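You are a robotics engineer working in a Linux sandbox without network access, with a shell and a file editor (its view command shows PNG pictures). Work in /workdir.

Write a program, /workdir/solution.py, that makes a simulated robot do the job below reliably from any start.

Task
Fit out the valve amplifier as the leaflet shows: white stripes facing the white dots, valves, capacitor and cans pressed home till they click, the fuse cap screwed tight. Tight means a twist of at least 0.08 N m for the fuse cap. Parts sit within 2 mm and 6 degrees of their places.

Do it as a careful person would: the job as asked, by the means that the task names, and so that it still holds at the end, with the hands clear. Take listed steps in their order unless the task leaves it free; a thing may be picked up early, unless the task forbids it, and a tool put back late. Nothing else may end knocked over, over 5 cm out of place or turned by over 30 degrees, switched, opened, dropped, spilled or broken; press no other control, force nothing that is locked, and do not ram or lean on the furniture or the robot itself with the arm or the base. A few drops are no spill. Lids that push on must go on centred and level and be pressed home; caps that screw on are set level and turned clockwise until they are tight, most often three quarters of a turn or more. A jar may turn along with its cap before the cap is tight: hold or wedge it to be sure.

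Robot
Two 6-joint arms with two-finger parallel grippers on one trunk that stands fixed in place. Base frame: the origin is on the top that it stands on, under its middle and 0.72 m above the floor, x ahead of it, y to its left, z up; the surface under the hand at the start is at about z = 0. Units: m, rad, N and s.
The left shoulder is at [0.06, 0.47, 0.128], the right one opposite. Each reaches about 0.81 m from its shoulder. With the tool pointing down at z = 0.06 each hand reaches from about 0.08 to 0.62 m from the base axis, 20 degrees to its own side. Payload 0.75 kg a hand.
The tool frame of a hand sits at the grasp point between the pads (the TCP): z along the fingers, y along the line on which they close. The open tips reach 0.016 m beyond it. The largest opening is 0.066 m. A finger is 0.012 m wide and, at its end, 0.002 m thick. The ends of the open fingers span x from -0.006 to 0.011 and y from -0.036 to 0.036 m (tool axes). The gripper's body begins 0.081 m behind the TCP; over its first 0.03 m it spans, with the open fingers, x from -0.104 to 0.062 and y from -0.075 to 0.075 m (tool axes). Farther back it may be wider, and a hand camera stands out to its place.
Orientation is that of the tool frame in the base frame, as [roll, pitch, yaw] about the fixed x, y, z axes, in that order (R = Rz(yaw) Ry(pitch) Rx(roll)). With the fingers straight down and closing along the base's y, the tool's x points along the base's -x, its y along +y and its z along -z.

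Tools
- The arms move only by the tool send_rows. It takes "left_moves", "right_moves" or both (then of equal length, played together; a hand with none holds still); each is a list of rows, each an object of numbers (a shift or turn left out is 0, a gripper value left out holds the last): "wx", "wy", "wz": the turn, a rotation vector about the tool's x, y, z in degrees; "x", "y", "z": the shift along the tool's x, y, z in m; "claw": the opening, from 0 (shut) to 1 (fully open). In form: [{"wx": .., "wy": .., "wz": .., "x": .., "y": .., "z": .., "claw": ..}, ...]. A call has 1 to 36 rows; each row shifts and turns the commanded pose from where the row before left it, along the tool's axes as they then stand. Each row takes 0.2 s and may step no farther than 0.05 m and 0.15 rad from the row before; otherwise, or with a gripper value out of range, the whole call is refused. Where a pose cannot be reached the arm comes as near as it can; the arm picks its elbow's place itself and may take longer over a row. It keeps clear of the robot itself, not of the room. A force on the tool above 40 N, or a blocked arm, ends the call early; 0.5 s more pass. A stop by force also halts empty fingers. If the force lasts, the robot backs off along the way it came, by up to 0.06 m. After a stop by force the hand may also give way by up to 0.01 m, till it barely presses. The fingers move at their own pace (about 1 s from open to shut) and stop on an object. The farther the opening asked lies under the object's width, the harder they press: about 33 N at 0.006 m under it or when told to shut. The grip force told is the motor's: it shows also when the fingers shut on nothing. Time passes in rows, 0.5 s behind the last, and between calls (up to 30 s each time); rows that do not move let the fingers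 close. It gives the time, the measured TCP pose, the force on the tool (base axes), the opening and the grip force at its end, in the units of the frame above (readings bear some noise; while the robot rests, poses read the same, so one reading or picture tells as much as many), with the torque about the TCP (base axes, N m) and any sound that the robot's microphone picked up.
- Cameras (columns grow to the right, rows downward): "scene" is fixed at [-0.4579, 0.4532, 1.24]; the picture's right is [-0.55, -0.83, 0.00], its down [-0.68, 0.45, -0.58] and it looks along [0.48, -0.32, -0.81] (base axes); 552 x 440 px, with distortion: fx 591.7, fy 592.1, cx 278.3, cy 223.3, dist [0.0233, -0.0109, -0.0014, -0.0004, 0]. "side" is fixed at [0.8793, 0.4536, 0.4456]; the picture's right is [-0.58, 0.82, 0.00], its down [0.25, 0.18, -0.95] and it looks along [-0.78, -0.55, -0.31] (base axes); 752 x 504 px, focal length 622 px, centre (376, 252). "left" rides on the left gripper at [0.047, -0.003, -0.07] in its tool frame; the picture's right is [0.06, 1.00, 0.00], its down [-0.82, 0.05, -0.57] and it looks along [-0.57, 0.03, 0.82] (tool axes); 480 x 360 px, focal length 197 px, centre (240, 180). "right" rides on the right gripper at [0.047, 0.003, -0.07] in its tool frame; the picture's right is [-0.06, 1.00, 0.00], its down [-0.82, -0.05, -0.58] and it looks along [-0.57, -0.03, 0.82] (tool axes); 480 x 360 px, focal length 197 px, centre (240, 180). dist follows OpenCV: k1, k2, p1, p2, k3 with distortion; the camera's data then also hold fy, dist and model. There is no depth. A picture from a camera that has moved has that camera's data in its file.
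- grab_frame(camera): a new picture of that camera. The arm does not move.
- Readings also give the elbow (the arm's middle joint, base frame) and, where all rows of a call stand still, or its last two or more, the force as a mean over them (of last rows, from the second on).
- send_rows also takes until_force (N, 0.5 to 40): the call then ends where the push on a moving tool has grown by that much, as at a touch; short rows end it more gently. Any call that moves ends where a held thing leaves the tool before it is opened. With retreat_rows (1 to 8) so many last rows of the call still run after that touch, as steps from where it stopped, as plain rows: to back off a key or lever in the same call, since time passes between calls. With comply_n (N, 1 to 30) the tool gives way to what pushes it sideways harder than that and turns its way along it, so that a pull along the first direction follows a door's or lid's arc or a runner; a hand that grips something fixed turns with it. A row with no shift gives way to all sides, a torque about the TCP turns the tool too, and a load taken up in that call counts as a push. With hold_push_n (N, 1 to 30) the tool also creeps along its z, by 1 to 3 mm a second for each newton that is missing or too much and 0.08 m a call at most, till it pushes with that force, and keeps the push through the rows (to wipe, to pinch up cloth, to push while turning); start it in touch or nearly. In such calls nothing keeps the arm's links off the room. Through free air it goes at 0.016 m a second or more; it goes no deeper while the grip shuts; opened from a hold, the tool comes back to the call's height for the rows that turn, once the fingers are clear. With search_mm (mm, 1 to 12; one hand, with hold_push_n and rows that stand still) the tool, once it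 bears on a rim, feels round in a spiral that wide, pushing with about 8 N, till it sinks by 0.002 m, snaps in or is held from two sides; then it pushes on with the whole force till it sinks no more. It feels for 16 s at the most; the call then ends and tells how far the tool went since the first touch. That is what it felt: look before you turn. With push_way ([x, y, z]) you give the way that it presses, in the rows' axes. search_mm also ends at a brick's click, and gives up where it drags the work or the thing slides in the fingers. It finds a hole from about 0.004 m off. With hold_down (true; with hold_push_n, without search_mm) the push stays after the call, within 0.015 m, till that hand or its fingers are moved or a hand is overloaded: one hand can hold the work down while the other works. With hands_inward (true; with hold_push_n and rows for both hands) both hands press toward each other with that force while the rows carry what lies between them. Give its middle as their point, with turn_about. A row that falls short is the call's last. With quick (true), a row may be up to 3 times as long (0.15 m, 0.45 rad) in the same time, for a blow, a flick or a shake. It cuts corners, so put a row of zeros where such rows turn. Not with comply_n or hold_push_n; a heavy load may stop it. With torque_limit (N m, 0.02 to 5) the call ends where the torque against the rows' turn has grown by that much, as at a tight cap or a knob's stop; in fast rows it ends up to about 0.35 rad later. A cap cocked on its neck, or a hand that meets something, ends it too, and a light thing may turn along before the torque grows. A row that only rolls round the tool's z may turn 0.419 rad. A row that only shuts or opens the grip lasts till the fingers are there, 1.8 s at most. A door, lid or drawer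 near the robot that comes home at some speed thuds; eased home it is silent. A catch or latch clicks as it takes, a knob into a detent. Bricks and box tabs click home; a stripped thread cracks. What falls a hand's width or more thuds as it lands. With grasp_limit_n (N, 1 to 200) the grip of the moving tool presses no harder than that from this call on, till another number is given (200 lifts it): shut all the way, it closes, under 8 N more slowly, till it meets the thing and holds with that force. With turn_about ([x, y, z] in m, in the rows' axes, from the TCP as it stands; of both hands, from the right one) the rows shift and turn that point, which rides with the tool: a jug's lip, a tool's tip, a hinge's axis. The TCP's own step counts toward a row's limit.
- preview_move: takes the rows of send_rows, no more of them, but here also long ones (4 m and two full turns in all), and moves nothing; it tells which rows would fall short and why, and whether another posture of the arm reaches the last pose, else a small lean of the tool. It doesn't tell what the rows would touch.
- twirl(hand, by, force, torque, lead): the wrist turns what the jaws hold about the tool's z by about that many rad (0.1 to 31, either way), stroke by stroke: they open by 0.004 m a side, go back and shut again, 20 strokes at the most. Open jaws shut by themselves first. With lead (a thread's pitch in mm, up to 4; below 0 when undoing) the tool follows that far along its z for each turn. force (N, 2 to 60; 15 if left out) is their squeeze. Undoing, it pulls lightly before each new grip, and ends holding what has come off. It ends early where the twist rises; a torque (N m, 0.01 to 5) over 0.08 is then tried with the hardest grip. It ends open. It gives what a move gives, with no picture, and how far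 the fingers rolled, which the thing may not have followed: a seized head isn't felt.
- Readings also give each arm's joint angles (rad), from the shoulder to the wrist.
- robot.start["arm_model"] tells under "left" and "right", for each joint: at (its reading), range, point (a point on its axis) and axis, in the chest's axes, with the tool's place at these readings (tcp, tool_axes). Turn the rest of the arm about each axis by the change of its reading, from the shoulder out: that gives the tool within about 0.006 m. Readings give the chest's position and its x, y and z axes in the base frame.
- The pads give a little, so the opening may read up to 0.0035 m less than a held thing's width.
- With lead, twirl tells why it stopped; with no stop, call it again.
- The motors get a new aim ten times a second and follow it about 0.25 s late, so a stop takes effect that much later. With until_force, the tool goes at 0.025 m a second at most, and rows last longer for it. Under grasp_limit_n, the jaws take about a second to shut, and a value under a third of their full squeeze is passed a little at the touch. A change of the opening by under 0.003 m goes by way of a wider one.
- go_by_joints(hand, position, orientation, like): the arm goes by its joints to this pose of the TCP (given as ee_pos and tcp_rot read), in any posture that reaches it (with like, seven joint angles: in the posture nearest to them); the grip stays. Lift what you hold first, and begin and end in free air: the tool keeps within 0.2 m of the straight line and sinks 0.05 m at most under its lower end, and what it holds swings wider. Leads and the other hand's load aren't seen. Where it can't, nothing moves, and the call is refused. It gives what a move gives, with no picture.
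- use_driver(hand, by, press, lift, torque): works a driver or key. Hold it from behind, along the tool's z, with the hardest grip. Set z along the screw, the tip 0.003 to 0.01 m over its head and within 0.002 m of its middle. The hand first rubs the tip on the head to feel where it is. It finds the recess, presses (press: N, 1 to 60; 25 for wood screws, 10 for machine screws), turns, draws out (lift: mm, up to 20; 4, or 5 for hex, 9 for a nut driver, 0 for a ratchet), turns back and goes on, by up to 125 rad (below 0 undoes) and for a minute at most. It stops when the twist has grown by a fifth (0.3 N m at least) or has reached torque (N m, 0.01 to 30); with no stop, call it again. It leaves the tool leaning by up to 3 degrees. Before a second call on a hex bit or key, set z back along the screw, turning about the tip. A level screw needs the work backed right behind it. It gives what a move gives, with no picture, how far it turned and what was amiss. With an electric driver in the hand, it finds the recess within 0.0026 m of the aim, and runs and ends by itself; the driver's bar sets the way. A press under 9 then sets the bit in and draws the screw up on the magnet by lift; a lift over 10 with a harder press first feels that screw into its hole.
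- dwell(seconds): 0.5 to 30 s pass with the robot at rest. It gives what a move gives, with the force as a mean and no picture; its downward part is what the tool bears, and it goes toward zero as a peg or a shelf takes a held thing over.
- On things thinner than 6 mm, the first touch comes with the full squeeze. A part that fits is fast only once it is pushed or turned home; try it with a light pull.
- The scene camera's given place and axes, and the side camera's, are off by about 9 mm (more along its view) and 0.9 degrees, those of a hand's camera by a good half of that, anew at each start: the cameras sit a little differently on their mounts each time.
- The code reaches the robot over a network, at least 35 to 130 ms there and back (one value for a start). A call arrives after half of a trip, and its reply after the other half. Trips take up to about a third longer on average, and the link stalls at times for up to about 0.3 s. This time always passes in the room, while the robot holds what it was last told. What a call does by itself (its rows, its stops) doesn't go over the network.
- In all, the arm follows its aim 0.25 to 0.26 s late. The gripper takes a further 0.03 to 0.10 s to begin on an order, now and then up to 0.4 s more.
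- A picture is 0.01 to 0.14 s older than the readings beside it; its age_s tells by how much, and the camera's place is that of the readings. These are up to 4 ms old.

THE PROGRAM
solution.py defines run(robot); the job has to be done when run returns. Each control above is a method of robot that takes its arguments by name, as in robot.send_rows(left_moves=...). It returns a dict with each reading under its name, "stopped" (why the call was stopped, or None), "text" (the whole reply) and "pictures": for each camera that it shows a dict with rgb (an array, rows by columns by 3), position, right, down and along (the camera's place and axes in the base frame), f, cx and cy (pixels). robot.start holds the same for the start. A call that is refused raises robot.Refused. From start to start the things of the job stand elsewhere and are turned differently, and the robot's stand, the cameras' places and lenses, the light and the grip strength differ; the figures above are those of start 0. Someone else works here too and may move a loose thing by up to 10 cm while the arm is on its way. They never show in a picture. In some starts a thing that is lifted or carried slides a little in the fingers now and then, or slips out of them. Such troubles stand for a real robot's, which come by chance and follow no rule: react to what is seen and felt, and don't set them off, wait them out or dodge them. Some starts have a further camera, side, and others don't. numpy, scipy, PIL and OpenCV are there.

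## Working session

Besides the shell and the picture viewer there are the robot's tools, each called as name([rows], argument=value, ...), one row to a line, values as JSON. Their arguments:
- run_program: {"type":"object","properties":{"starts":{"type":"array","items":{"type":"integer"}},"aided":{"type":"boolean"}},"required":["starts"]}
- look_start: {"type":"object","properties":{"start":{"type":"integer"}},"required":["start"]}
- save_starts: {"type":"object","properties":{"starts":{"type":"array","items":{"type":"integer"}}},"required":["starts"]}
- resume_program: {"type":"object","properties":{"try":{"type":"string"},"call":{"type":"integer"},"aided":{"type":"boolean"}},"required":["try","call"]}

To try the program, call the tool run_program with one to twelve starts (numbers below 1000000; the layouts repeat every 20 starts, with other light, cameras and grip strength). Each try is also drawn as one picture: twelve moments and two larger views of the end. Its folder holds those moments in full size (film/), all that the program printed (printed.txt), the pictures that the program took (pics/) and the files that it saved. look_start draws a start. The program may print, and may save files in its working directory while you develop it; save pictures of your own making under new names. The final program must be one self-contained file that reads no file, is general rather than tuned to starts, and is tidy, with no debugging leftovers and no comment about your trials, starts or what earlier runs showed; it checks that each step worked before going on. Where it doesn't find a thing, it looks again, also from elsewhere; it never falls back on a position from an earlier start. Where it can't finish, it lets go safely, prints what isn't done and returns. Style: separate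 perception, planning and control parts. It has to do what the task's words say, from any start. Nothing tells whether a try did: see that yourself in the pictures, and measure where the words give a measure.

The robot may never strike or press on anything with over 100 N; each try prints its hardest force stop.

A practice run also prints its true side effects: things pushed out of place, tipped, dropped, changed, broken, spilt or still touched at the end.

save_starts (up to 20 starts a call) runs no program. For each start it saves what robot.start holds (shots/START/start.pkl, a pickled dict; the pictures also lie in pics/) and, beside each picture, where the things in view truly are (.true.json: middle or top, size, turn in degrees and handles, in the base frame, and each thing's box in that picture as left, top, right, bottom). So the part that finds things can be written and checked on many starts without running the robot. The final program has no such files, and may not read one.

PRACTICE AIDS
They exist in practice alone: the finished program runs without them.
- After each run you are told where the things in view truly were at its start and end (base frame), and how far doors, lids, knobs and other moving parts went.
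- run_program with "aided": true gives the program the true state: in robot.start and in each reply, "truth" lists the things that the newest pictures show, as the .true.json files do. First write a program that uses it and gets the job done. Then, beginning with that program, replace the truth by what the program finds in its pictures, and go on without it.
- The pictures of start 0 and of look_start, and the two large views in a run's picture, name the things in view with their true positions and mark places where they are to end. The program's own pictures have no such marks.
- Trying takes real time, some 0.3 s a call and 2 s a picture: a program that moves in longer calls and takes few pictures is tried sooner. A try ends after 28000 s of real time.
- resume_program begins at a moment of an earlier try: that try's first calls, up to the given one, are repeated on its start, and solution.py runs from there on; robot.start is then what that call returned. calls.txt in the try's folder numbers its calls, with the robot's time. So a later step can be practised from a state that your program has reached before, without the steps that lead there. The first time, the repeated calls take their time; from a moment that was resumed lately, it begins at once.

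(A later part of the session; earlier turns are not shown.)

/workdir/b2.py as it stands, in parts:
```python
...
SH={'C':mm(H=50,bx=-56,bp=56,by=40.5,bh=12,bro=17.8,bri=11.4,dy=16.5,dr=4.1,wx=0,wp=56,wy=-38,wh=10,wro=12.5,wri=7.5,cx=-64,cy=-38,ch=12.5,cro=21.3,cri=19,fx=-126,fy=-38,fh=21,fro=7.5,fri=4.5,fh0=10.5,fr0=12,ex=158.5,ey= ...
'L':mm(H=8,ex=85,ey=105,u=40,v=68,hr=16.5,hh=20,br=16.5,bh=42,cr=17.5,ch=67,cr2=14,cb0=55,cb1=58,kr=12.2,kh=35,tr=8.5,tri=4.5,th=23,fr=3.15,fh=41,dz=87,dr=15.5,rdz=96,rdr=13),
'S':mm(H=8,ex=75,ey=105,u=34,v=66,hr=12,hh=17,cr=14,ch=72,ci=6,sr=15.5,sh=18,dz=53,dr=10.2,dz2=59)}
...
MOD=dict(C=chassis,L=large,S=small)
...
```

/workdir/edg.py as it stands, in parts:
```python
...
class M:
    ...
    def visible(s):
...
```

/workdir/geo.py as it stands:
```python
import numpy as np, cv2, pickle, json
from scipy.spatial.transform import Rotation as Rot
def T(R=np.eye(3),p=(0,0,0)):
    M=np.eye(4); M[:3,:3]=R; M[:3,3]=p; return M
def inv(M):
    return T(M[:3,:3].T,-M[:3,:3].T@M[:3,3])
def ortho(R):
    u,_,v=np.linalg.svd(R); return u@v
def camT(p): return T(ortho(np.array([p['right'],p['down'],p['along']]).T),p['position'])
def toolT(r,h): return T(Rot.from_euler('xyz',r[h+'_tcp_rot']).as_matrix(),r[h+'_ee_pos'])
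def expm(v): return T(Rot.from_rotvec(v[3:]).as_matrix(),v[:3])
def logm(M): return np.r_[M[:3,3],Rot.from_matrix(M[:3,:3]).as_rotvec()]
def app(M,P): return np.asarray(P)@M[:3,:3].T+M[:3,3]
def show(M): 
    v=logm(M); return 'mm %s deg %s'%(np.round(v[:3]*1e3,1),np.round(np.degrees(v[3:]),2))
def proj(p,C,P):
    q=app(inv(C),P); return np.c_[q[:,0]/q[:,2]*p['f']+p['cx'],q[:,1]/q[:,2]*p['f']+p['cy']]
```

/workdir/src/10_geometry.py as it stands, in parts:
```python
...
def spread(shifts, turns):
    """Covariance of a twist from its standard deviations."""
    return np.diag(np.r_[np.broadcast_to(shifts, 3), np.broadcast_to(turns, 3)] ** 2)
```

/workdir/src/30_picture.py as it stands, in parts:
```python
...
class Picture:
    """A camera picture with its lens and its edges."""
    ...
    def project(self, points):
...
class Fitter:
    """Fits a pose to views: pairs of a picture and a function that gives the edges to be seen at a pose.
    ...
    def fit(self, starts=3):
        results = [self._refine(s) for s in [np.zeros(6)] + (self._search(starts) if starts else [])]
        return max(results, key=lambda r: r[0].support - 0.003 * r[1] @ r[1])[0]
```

View /workdir/start0/pics/000_scene.png

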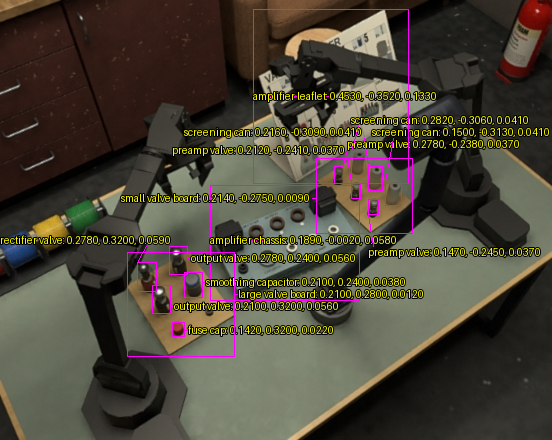

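View /workdir/shots/0/pics/000_side.png

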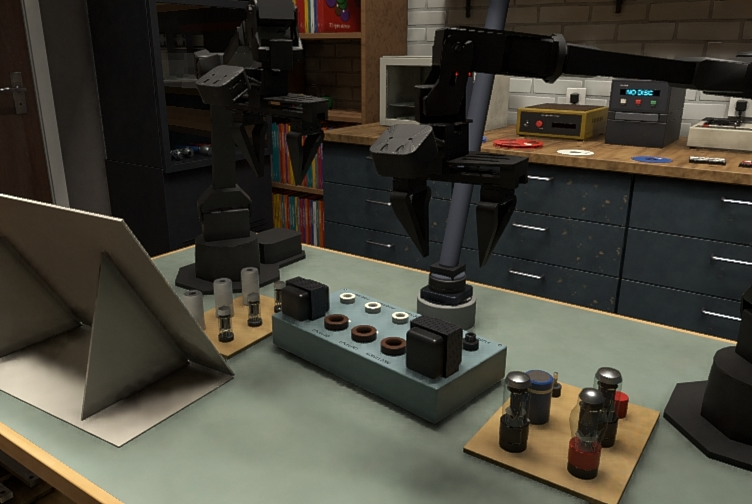

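```bash
cd /workdir; python3 -c "
import json
t=json.load(open('shots/0/pics/000_scene.true.json'))
print({k:v for k,v in t.items() if k!='things'})
for x in t['things']: print(x)
"; cat edg.py mont.py plot.py; ls runs/005_start1/pics | head -5; python3 -c "
import pickle,numpy as np
s=pickle.load(open('/workdir/shots/0/start.pkl','rb'))
print(s.keys()); print(s['arm_model']); print(s['text'])"
```

```text
{'time_s': 0.0}
{'name': 'amplifier chassis', 'centre': [0.189, -0.002, 0.058], 'size': [0.32, 0.16, 0.116], 'yaw': -98.0, 'tilt': 0, 'foot_top_z': [0.0, 0.116], 'box': [210, 185, 359, 300]}
{'name': 'ceramic fuse', 'centre': [0.142, 0.24, 0.025], 'size': [0.006, 0.006, 0.032], 'yaw': -90.0, 'tilt': 0, 'foot_top_z': [0.009, 0.041]}
{'name': 'rectifier valve', 'centre': [0.278, 0.32, 0.059], 'size': [0.039, 0.039, 0.098], 'yaw': -50.0, 'tilt': 0, 'foot_top_z': [0.01, 0.108], 'box': [137, 262, 156, 291]}
{'name': 'output valve', 'centre': [0.278, 0.24, 0.056], 'size': [0.033, 0.033, 0.091], 'yaw': -145.0, 'tilt': 0, 'foot_top_z': [0.01, 0.101], 'box': [169, 246, 187, 274]}
{'name': 'output valve', 'centre': [0.21, 0.32, 0.056], 'size': [0.033, 0.033, 0.091], 'yaw': -65.0, 'tilt': 0, 'foot_top_z': [0.01, 0.101], 'box': [152, 285, 170, 313]}
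{'name': 'smoothing capacitor', 'centre': [0.21, 0.24, 0.038], 'size': [0.035, 0.035, 0.058], 'yaw': -90.0, 'tilt': 0, 'foot_top_z': [0.009, 0.067], 'box': [184, 272, 202, 297]}
{'name': 'fuse cap', 'centre': [0.142, 0.32, 0.022], 'size': [0.025, 0.025, 0.026], 'yaw': -90.0, 'tilt': 0, 'foot_top_z': [0.009, 0.035], 'box': [172, 322, 184, 336]}
{'name': 'preamp valve', 'centre': [0.147, -0.245, 0.037], 'size': [0.021, 0.021, 0.053], 'yaw': -87.0, 'tilt': 0, 'foot_top_z': [0.01, 0.063], 'box': [368, 199, 378, 214]}
{'name': 'preamp valve', 'centre': [0.212, -0.241, 0.037], 'size': [0.021, 0.021, 0.053], 'yaw': -87.0, 'tilt': 0, 'foot_top_z': [0.01, 0.063], 'box': [351, 183, 360, 198]}
{'name': 'preamp valve', 'centre': [0.278, -0.238, 0.037], 'size': [0.021, 0.021, 0.053], 'yaw': -87.0, 'tilt': 0, 'foot_top_z': [0.01, 0.063], 'box': [334, 166, 343, 183]}
{'name': 'screening can', 'centre': [0.15, -0.313, 0.041], 'size': [0.031, 0.031, 0.063], 'yaw': -87.0, 'tilt': 0, 'foot_top_z': [0.009, 0.072], 'box': [385, 181, 401, 205]}
{'name': 'screening can', 'centre': [0.216, -0.309, 0.041], 'size': [0.031, 0.031, 0.063], 'yaw': -87.0, 'tilt': 0, 'foot_top_z': [0.009, 0.072], 'box': [368, 166, 382, 190]}
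{'name': 'screening can', 'centre': [0.282, -0.306, 0.041], 'size': [0.031, 0.031, 0.063], 'yaw': -87.0, 'tilt': 0, 'foot_top_z': [0.009, 0.072], 'box': [351, 151, 365, 175]}
{'name': 'large valve board', 'centre': [0.21, 0.28, 0.012], 'size': [0.17, 0.21, 0.023], 'yaw': -90.0, 'tilt': 0, 'foot_top_z': [0.0, 0.023], 'box': [127, 252, 234, 356]}
{'name': 'small valve board', 'centre': [0.214, -0.275, 0.009], 'size': [0.15, 0.21, 0.017], 'yaw': -87.0, 'tilt': 0, 'foot_top_z': [0.0, 0.017], 'box': [316, 158, 412, 233]}
{'name': 'amplifier leaflet', 'centre': [0.453, -0.352, 0.133], 'size': [0.42, 0.193, 0.265], 'yaw': -86.0, 'tilt': 0, 'foot_top_z': [0.0, 0.265], 'box': [253, 9, 408, 183]}
"""dev tool: edge models with shape parameters"""
from geo import *
from scipy.ndimage import map_coordinates
def project(p,C,P):
    q=app(inv(C),P); z=np.maximum(q[:,2],1e-4); x=q[:,0]/z; y=q[:,1]/z
    if 'dist' in p:
        k1,k2,p1,p2,k3=p['dist']; r2=np.minimum(x*x+y*y,1.5); g=1+k1*r2+k2*r2**2+k3*r2**3
        x,y=x*g+2*p1*x*y+p2*(r2+2*x*x),y*g+p1*(r2+2*y*y)+2*p2*x*y
    return np.c_[x*p['f']+p['cx']-0.5,y*p.get('fy',p['f'])+p['cy']-0.5]
class M:
    def __init__(s,eye): s.P=[];s.T=[];s.tag=[];s.tubes=[];s.boxes=[];s.eye=eye
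    def circle(s,x,y,z,r,n=32,tag=''):
        a=(np.arange(n)+.5)*2*np.pi/n
        s.P.append(np.c_[x+r*np.cos(a),y+r*np.sin(a),np.full(n,z)]); s.T.append(np.c_[-np.sin(a),np.cos(a),0*a]); s.tag+=[tag]*n
    def line(s,a,b,n=30,tag=''):
        a=np.array(a,float);b=np.array(b,float); t=(np.arange(n)[:,None]+.5)/n
        s.P.append(a+t*(b-a)); s.T.append(np.tile((b-a)/np.linalg.norm(b-a),(n,1))); s.tag+=[tag]*n
    def wall(s,x,y,z0,z1,r,n=6,tag=''):
        d=s.eye[:2]-[x,y]; D=np.linalg.norm(d); a0=np.arctan2(d[1],d[0]); da=np.arccos(min(r/D,1))
        for a in (a0-da,a0+da):
            s.line([x+r*np.cos(a),y+r*np.sin(a),z0],[x+r*np.cos(a),y+r*np.sin(a),z1],n,tag)
    def tube(s,x,y,z0,z1,ro,ri=0,n=32,tag='',foot=True):
        s.circle(x,y,z1,ro,n,tag+'to')
        if foot: s.circle(x,y,z0,ro,n,tag+'bo')
        if ri>0:
            s.circle(x,y,z1,ri,n,tag+'ti')
            if foot: s.circle(x,y,z0,ri,n,tag+'bi')
        s.tubes.append((x,y,z0,z1,ro,ri))
    def done(s):
        s.P=np.vstack(s.P);s.T=np.vstack(s.T);s.tag=np.array(s.tag);return s
    def visible(s):
        P=s.P; d=s.eye-P; v=np.ones(len(P),bool); dz=np.where(abs(d[:,2])<1e-6,1e-6,d[:,2])
        for x,y,z0,z1,ro,ri in s.tubes:
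            ta=(z0-P[:,2])/dz; tb=(z1-P[:,2])/dz
            t0=np.clip(np.minimum(ta,tb),0,1); t1=np.clip(np.maximum(ta,tb),0,1)
            A=P[:,:2]+t0[:,None]*d[:,:2]-[x,y]; B=P[:,:2]+t1[:,None]*d[:,:2]-[x,y]; e=B-A
            k=np.clip(-(A*e).sum(1)/((e*e).sum(1)+1e-12),0,1); dmin=np.linalg.norm(A+k[:,None]*e,axis=1); dmax=np.maximum(np.linalg.norm(A,axis=1),np.linalg.norm(B,axis=1))
            v&=~((t1-t0>1e-4)&(dmin<ro-1e-4)&(dmax>ri+1e-4))
        for lo,hi in s.boxes:
            dd=np.where(abs(d)<1e-9,1e-9,d); ta=(np.array(lo)+2e-4-P)/dd; tb=(np.array(hi)-2e-4-P)/dd
            t0=np.maximum(np.minimum(ta,tb).max(1),0); t1=np.minimum(np.maximum(ta,tb).min(1),1); v&=~(t1>t0)
        return v
def normals(p,C,m):
    u=project(p,C,m.P); t=project(p,C,m.P+1e-4*m.T)-u; t/=np.linalg.norm(t,axis=1)[:,None]+1e-12
    return u,np.c_[t[:,1],-t[:,0]]
def find(p,u,n,R,mask=None):
    if '_f' not in p: p['_f']=cv2.GaussianBlur(p['rgb'].astype(np.float32),(0,0),0.7)
    f=p['_f']; s=np.arange(-R-1,R+1.01,0.5); t=np.c_[-n[:,1],n[:,0]]
    prof=0
    for k in (-1,0,1):
        X=(u[:,None,:]+s[None,:,None]*n[:,None,:]+k*t[:,None,:]).astype(np.float32)
        prof=prof+cv2.remap(f,X[...,0],X[...,1],cv2.INTER_LINEAR,borderMode=cv2.BORDER_REPLICATE)/3
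    g=np.linalg.norm(prof[:,2:]-prof[:,:-2],axis=2); br=prof[:,1:-1].mean(2); s=s[1:-1]
    pk=(g[:,1:-1]>=g[:,:-2])&(g[:,1:-1]>g[:,2:])
    st=g[:,1:-1]/(br[:,1:-1]+15)
    sc=np.where(pk,np.minimum(st,0.25)*np.exp(-0.5*(s[1:-1]/(0.7*R))**2),0); j=sc.argmax(1); i=np.arange(len(u))
    a,b,c=g[i,j],g[i,j+1],g[i,j+2]; off=s[j+1]+0.25*(a-c)/np.minimum(a-2*b+c,-1e-6)
    ok=(sc[i,j]>0)&(st[i,j]>0.06)
    H,W=f.shape[:2]; ok&=(u[:,0]>3)&(u[:,0]<W-4)&(u[:,1]>3)&(u[:,1]<H-4)
    if mask is not None: ok&=~mask[np.clip(u[:,1].astype(int),0,H-1),np.clip(u[:,0].astype(int),0,W-1)]
    return off,ok,np.minimum(st[i,j]/0.2,1)
def overlay(p,C,m,scale=3,mask=None,rot=True,g=0.7):
    im=((p['rgb'][...,::-1]/255.)**g*255).astype(np.uint8); im=cv2.resize(im,None,fx=scale,fy=scale,interpolation=cv2.INTER_CUBIC)
    u=project(p,C,m.P)[m.visible()&(app(inv(C),m.P)[:,2]>0.005)]
    for q in u:
        if abs(q).max()<5000: cv2.circle(im,tuple(np.round((q+.5)*scale-.5).astype(int).tolist()),1,(0,255,0),-1)
    return im[::-1,::-1].copy() if rot else im
def bundle(model,m0,names,views,iters=(6,4,3,2,2,1.5,1.5),fixed=(),prior=1e-2,verbose=True):
    """views: list of dict(p,C,mask). model(dict,eye)->M"""
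    m=np.array(m0,float); free=[i for i,n in enumerate(names) if n not in fixed]; nf=len(free)
    for R in iters:
        N=nf+6*len(views); A=np.zeros((N,N)); b=np.zeros(N); rr=[]
        for k,v in enumerate(views):
            p,C=v['p'],v['C']; md=model(dict(zip(names,m)),C[:3,3]); u,n=normals(p,C,md)
            off,ok,w=find(p,u,n,R,v.get('mask')); ok&=md.visible()&(app(inv(C),md.P)[:,2]>0.005)
            J=np.zeros((len(u),nf+6))
            for a,i in enumerate(free):
                mm=m.copy(); mm[i]+=1e-5; J[:,a]=((project(p,C,model(dict(zip(names,mm)),C[:3,3]).P)-u)*n).sum(1)/1e-5
            for a in range(6):
                e=np.zeros(6); e[a]=1e-5; J[:,nf+a]=((project(p,C@expm(e),md.P)-u)*n).sum(1)/1e-5
            w=w*ok/(1+(off/(0.3*R))**2); off=np.where(ok,off,0); idx=np.r_[np.arange(nf),nf+6*k+np.arange(6)]
            A[np.ix_(idx,idx)]+=J.T@(J*w[:,None]); b[idx]+=J.T@(w*off); rr+=list(off[ok]); v['fit']=(ok.sum(),np.median(abs(off[ok])) if ok.any() else 9); v['res']=(md.tag,off,ok)
        A+=np.diag(np.r_[np.full(nf,1/prior**2),np.tile([1e4]*3+[400]*3,len(views))])
        x=np.linalg.solve(A,b); m[free]+=x[:nf]
        for k,v in enumerate(views): v['C']=v['C']@expm(x[nf+6*k:nf+6*k+6])
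    if verbose:
        sd=np.zeros(len(m)); sd[free]=np.sqrt(np.diag(np.linalg.inv(A)))[:nf]*0.5
        print(' '.join('%s=%.2f(%.2f)'%(n,a*1e3,s*1e3) for n,a,s in zip(names,m,sd)),'median res',np.median(np.abs(rr)))
    return m
import sys, cv2, numpy as np
def mont(files,out,cols=2,scale=2,rot=False,crop=None):
    ims=[]
    for f in files:
        im=cv2.imread(f) if isinstance(f,str) else f
        if crop: im=im[crop[1]:crop[3],crop[0]:crop[2]]
        if rot: im=im[::-1,::-1]
        im=cv2.resize(im,None,fx=scale,fy=scale,interpolation=cv2.INTER_CUBIC)
        if isinstance(f,str): cv2.putText(im,f.split('/')[-1][:-4],(3,14),0,0.5,(0,255,255),1)
        ims.append(im)
    h=max(i.shape[0] for i in ims); w=max(i.shape[1] for i in ims)
    ims=[np.pad(i,((0,h-i.shape[0]),(0,w-i.shape[1]),(0,0))) for i in ims]
    while len(ims)%cols: ims.append(np.zeros_like(ims[0]))
    cv2.imwrite(out,np.vstack([np.hstack(ims[j:j+cols]) for j in range(0,len(ims),cols)]))
if __name__=='__main__':
    import argparse
    a=argparse.ArgumentParser(); a.add_argument('f',nargs='+'); a.add_argument('-o',default='/workdir/v/m.png'); a.add_argument('-c',type=int,default=2); a.add_argument('-s',type=float,default=2); a.add_argument('-r',action='store_true'); a.add_argument('--crop',type=int,nargs=4)
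    a=a.parse_args(); mont(a.f,a.o,a.c,a.s,a.r,a.crop)
import numpy as np, cv2
def panel(series,title='',size=(420,300),lines=False):
    W,H=size; im=np.full((H,W,3),255,np.uint8)
    xs=np.concatenate([np.asarray(s[0],float) for s in series]); ys=np.concatenate([np.asarray(s[1],float) for s in series])
    x0,x1,y0,y1=xs.min(),xs.max(),ys.min(),ys.max(); x1+=1e-9;y1+=1e-9
    f=lambda x,y:(int(40+(x-x0)/(x1-x0)*(W-50)),int(H-20-(y-y0)/(y1-y0)*(H-40)))
    if x0<0<x1: cv2.line(im,f(0,y0),f(0,y1),(200,200,200))
    if y0<0<y1: cv2.line(im,f(x0,0),f(x1,0),(200,200,200))
    cols=[(200,0,0),(0,0,220),(0,150,0),(0,140,255),(160,0,160),(100,100,0),(0,0,0)]
    for k,s in enumerate(series):
        P=[f(x,y) for x,y in zip(s[0],s[1])]
        for q in P: cv2.circle(im,q,2,cols[k%7],-1)
        if lines: cv2.polylines(im,[np.array(P)],False,cols[k%7])
    for t,p in ((title,(45,12)),('%.3g'%y1,(0,24)),('%.3g'%y0,(0,H-22)),('%.3g'%x0,(35,H-4)),('%.3g'%x1,(W-45,H-4))): cv2.putText(im,t,p,0,0.4,(0,0,0))
    return im
def grid(ps,out,c=3):
    import mont; mont.mont(ps,out,c,1)
000_left.json
000_left.png
000_right.json
000_right.png
000_scene.json
dict_keys(['stopped', 'text', 'clock', 'left_ee_pos', 'left_tcp_rot', 'left_wrist_force', 'left_torque', 'left_gripper_width', 'left_grip_force', 'left_joint angles', 'left_elbow', 'right_ee_pos', 'right_tcp_rot', 'right_wrist_force', 'right_torque', 'right_gripper_width', 'right_grip_force', 'right_joint angles', 'right_elbow', 'chest position', 'chest axes', 'pictures', 'arm_model'])
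{'left': {'at': [0.87982, 0.13631, 0.0, 1.34286, 0.00052, 1.67796, 0.87668], 'range': [[-3.05433, 3.05433], [-1.81514, 1.22173], [0.0, 0.0], [0.03491, 3.10669], [-3.05433, 3.05433], [-1.8326, 2.19911], [-3.05433, 3.05433]], 'point': [[0.06, 0.47, -0.048], [0.06, 0.47, 0.0], [0.06, 0.47, 0.0], [0.1236, 0.3931, 0.2892], [0.2505, 0.2396, 0.3075], [0.3139, 0.1629, 0.3166], [0.3129, 0.1641, 0.2119]], 'axis': [[0.0, 0.0, -1.0], [0.7706, 0.6373, 0.0], [0.0, 0.0, 0.0], [0.7706, 0.6373, 0.0], [-0.6346, 0.7674, -0.0916], [0.7707, 0.6372, -0.0005], [0.0102, -0.0116, 0.9999]], 'slides': [False, False, False, False, False, False, False], 'tcp': [0.312, 0.1652, 0.1169], 'tool_axes': [[-1.0, 0.0024, 0.0095], [0.0025, 0.9999, 0.0115], [-0.0094, 0.0116, -0.9999]]}, 'right': {'at': [1.04807, 0.22078, 0.0, 1.07896, 0.00052, 1.85581, 1.04475], 'range': [[-3.05433, 3.05433], [-1.81514, 1.22173], [0.0, 0.0], [0.03491, 3.10669], [-3.05433, 3.05433], [-1.8326, 2.19911], [-3.05433, 3.05433]], 'point': [[0.06, -0.47, -0.048], [0.06, -0.47, 0.0], [0.06, -0.47, 0.0], [0.1218, -0.3627, 0.2797], [0.218, -0.1957, 0.3332], [0.2661, -0.1123, 0.36], [0.2653, -0.1135, 0.2553]], 'axis': [[0.0, 0.0, 1.0], [-0.8665, 0.4992, 0.0], [0.0, 0.0, 0.0], [-0.8665, 0.4992, 0.0], [0.481, 0.8349, 0.2677], [-0.8665, 0.4991, 0.0005], [-0.0074, -0.0119, -0.9999]], 'slides': [False, False, False, False, False, False, False], 'tcp': [0.2647, -0.1146, 0.1603], 'tool_axes': [[-1.0, -0.0026, 0.0066], [-0.0027, 0.9999, -0.0119], [-0.0066, -0.0119, -0.9999]]}}
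clock: 0.0
left_ee_pos: [0.312, 0.1651, 0.2449]
left_tcp_rot: [3.13, -0.009, 3.14]
left_wrist_force: [0.1, -0.3, 0.0]
left_torque: [-0.02, 0.03, 0.01]
left_gripper_width: 0.0658
left_grip_force: 0.0
left_joint angles: [0.88, 0.136, 0.0, 1.342, 0.0, 1.677, 0.876]
left_elbow: [0.1231, 0.3934, 0.419]
right_ee_pos: [0.2648, -0.1147, 0.2884]
right_tcp_rot: [-3.129, -0.007, -3.14]
right_wrist_force: [0.0, 0.0, 1.0]
right_torque: [0.01, 0.02, 0.02]
right_gripper_width: 0.0662
right_grip_force: 0.0
right_joint angles: [1.049, 0.222, 0.0, 1.079, 0.0, 1.855, 1.045]
right_elbow: [0.1203, -0.3605, 0.4083]
chest position: [0.0001, 0.0002, 0.1278]
chest axes: [[1.0, 0.0, 0.0], [0.0, 1.0, 0.0], [0.0, 0.0, 1.0]]
```

```bash
cd /workdir; ls runs/005_start6/pics/*.png | wc -l; ls runs/005_start6/pics/*.png | tr '\n' ' '; python3 -c "
import pickle,numpy as np
s,L=pickle.load(open('runs/005_start6/log.pkl','rb'))
for i,l in enumerate(L):
    if l['g'] is not None: print(i,l['h'],l.get('tag'),np.round(l['r'][l['h']+'_ee_pos'],3),np.round(np.degrees(l['r'][l['h']+'_tcp_rot'])), l['r'][l['h']+'_gripper_width'])
"
```

```text
52
runs/005_start6/pics/000_left.png runs/005_start6/pics/000_right.png runs/005_start6/pics/000_scene.png runs/005_start6/pics/000_side.png runs/005_start6/pics/005_left.png runs/005_start6/pics/012_left.png runs/005_start6/pics/019_left.png runs/005_start6/pics/022_left.png runs/005_start6/pics/029_left.png runs/005_start6/pics/036_left.png runs/005_start6/pics/039_left.png runs/005_start6/pics/046_left.png runs/005_start6/pics/053_left.png runs/005_start6/pics/055_left.png runs/005_start6/pics/063_left.png runs/005_start6/pics/070_left.png runs/005_start6/pics/072_left.png runs/005_start6/pics/079_left.png runs/005_start6/pics/087_left.png runs/005_start6/pics/089_left.png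 runs/005_start6/pics/096_left.png runs/005_start6/pics/104_left.png runs/005_start6/pics/106_left.png runs/005_start6/pics/113_left.png runs/005_start6/pics/120_left.png runs/005_start6/pics/123_left.png runs/005_start6/pics/130_left.png runs/005_start6/pics/137_left.png runs/005_start6/pics/141_right.png runs/005_start6/pics/148_right.png runs/005_start6/pics/155_right.png runs/005_start6/pics/157_right.png runs/005_start6/pics/164_right.png runs/005_start6/pics/171_right.png runs/005_start6/pics/173_right.png runs/005_start6/pics/179_right.png runs/005_start6/pics/186_right.png runs/005_start6/pics/188_right.png runs/005_start6/pics/195_right.png runs/005_start6/pics/202_right.png runs/005_start6/pics/204_right.png runs/005_start6/pics/211_right.png runs/005_start6/pics/217_right.png runs/005_start6/pics/219_right.png runs/005_start6/pics/226_right.png runs/005_start6/pics/233_right.png runs/005_start6/pics/235_right.png runs/005_start6/pics/241_right.png runs/005_start6/pics/248_right.png runs/005_start6/pics/250_right.png runs/005_start6/pics/256_right.png runs/005_start6/pics/263_right.png 0 left far [0.268 0.001 0.164] [173.  -5. 151.] 0.066
5 left near [0.269 0.001 0.158] [173.  -5. 151.] 0.066
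10 left near [0.271 0.004 0.153] [172.  -6. 151.] 0.066
11 left far [0.233 0.119 0.168] [172.  -9. 156.] 0.066
16 left near [0.235 0.122 0.172] [171.  -8. 157.] 0.066
21 left near [0.239 0.123 0.171] [172.  -8. 157.] 0.066
22 left far [0.25  0.099 0.176] [ 177.  -13. -153.] 0.066
27 left near [0.25  0.102 0.176] [ 177.  -13. -153.] 0.066
32 left near [0.246 0.094 0.179] [ 179.  -14. -153.] 0.066
33 left far [0.23  0.075 0.17 ] [ 172.   -8. -175.] 0.066
38 left near [0.234 0.076 0.167] [ 170.   -8. -174.] 0.066
43 left near [0.236 0.072 0.161] [ 171.   -8. -175.] 0.066
44 left far [0.217 0.084 0.181] [174.  -7. 159.] 0.066
49 left near [0.22  0.083 0.184] [174.  -6. 159.] 0.066
54 left near [0.215 0.086 0.183] [174.  -7. 158.] 0.066
55 left far [0.241 0.257 0.171] [176.  -7. 151.] 0.066
60 left near [0.243 0.261 0.167] [176.  -7. 151.] 0.066
65 left near [0.24  0.258 0.172] [176.  -6. 151.] 0.066
66 left far [0.221 0.319 0.164] [ 178.  -17. -160.] 0.066
71 left near [0.216 0.326 0.162] [ 176.  -18. -160.] 0.066
76 left near [0.22  0.319 0.162] [ 179.  -17. -161.] 0.066
77 left far [0.237 0.258 0.157] [-179.   -4. -164.] 0.066
82 left near [0.242 0.26  0.153] [ 180.   -3. -163.] 0.066
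87 left near [0.238 0.261 0.155] [ 179.   -4. -163.] 0.066
89 right far [ 0.254 -0.058  0.185] [178. -14. 159.] 0.066
94 right near [ 0.255 -0.053  0.187] [177. -14. 158.] 0.066
99 right near [ 0.261 -0.056  0.185] [177. -14. 159.] 0.066
100 right far [ 0.249 -0.018  0.166] [-177.   -8.  175.] 0.066
105 right near [ 0.253 -0.02   0.161] [-176.   -7.  175.] 0.066
110 right near [ 0.248 -0.017  0.163] [-176.   -8.  175.] 0.066
111 right far [ 0.264 -0.091  0.166] [-178.   -6.  165.] 0.066
116 right near [ 0.259 -0.091  0.174] [-178.   -7.  165.] 0.066
121 right near [ 0.259 -0.095  0.173] [-178.   -6.  165.] 0.066
122 right far [ 0.292 -0.095  0.168] [-175.  -16. -159.] 0.066
127 right near [ 0.292 -0.093  0.156] [-175.  -17. -160.] 0.066
132 right near [ 0.296 -0.098  0.168] [-175.  -15. -160.] 0.066
133 right far [0.295 0.029 0.173] [177. -12. 174.] 0.066
138 right near [0.296 0.021 0.163] [177. -12. 173.] 0.066
143 right near [0.289 0.021 0.154] [178. -13. 174.] 0.066
144 right far [ 0.281 -0.318  0.183] [-179.  -10. -155.] 0.066
149 right near [ 0.28  -0.318  0.181] [-179.  -10. -154.] 0.066
154 right near [ 0.284 -0.321  0.182] [-178.  -10. -156.] 0.066
155 right far [ 0.263 -0.314  0.168] [ 178.  -18. -159.] 0.066
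160 right near [ 0.265 -0.316  0.164] [ 179.  -19. -161.] 0.066
165 right near [ 0.261 -0.317  0.164] [ 179.  -19. -160.] 0.066
166 right far [ 0.23  -0.273  0.189] [175. -18. 163.] 0.066
171 right near [ 0.23  -0.274  0.19 ] [175. -18. 161.] 0.066
176 right near [ 0.229 -0.274  0.182] [177. -19. 162.] 0.066
```

```bash
cd /workdir; python3 mont.py -r runs/005_start6/pics/{055,106,130,217}_*.png -c 2 -s 1.6 -o v/a.png
```

```text
(no output)
```

View /workdir/v/a.png

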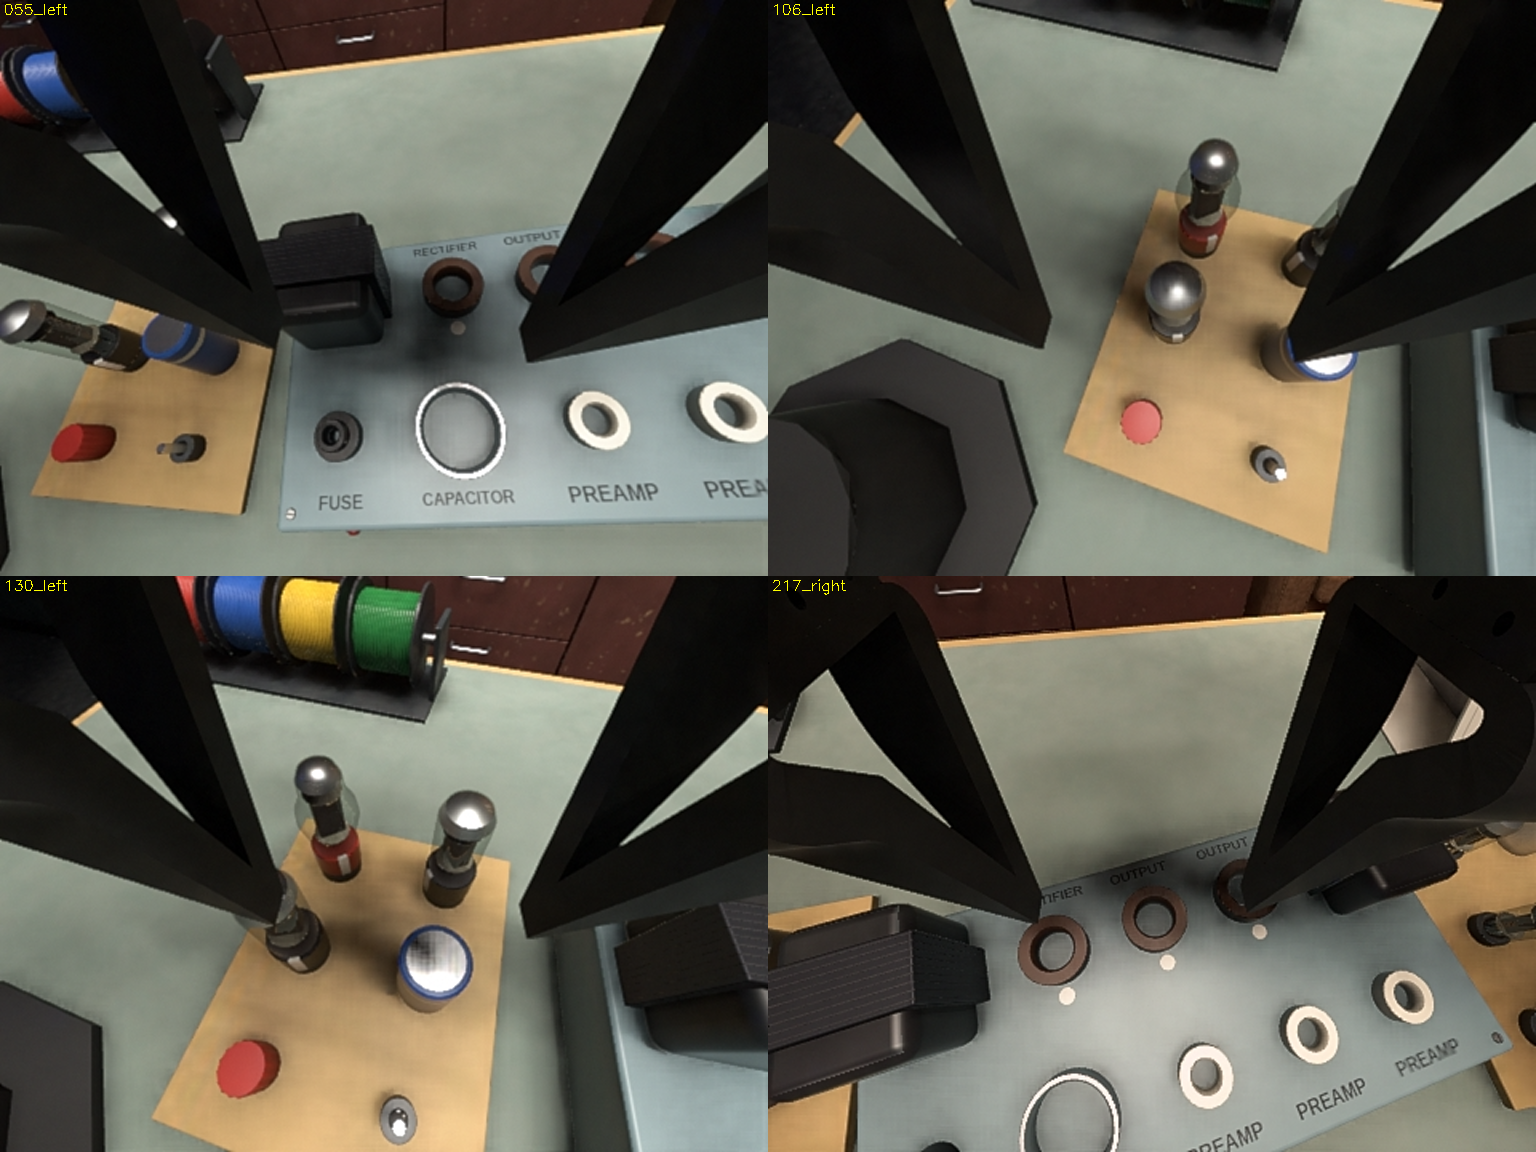

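```bash
cd /workdir; cat > h1.py <<'E'
from b2 import *
V=pickle.load(open('b2.pkl','rb'))
out=[]
for v in V:
    for a,b in (('C','L'),('C','S'),('L','C'),('S','C')):
        if a in v['fit'] and v['fit'][a].support>0.55:
            C=v['F'][a]@inv(v['fit'][a].pose)   # camera in world from a
            c=project(v['p'],C,[v['F'][b][:3,3]+[0,0,.03]])[0]
            if not(20<c[0]<460 and 10<c[1]<300): continue
            pic=K.Picture(v['p']); pic.blocked=v['mask']
            def edges(where):
                m=MOD[b](SH[b],inv(where)[:3,3]); ok=m.visible(); return m.P[ok],m.T[ok]
            f=K.Fitter([(pic,edges)],inv(C)@v['F'][b],K.spread([1.5e-3,1.5e-3,6e-3],[.2*K.DEG,.2*K.DEG,.5*K.DEG])).fit()
            d=logm(inv(v['F'][b])@C@f.pose)
            if f.support>0.5 and f.count>100: out.append((a,b,d[2]*1e3)); 
for k in (('C','L'),('C','S'),('L','C'),('S','C')):
    z=[o[2] for o in out if o[:2]==k]; print(k,len(z),np.round(np.percentile(z,[10,50,90]),1) if z else '')
E
python3 h1.py; cat b3.py | head -40
```

```text
('C', 'L') 46 [-6.8 -5.4 -4.1]
('C', 'S') 35 [-5.7 -4.6 -3.6]
('L', 'C') 37 [5.8 8.4 9.8]
('S', 'C') 27 [4.8 5.8 7.7]
from b2 import *
V=pickle.load(open('b2.pkl','rb')); out=[]
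for k,fixed in (('C',('H','bp','by','bx')),('L',('H','ex')),('S',('H','ex'))):
    views=[dict(p=v['p'],C=inv(v['fit'][k].pose),mask=v['mask'],v=v) for v in V if k in v['fit'] and v['fit'][k].support>0.4]
    views=[v for v in views if v['v']['n']==0]+[v for v in views if v['v']['n']!=0][::(4 if k=='C' else 2)]
    names=list(SH[k]); m=bundle(MOD[k],list(SH[k].values()),names,views,iters=(4,3,3,2,2,2,1.5,1.5),fixed=fixed,prior=2e-3); print(len(views))
    if k!='C':
        for v in views[1:3]: out.append(overlay(v['p'],v['C'],MOD[k](dict(zip(names,m)),v['C'][:3,3]),3)[:900,300:1200])
mont.mont(out,'v/a.png',2,1)
```

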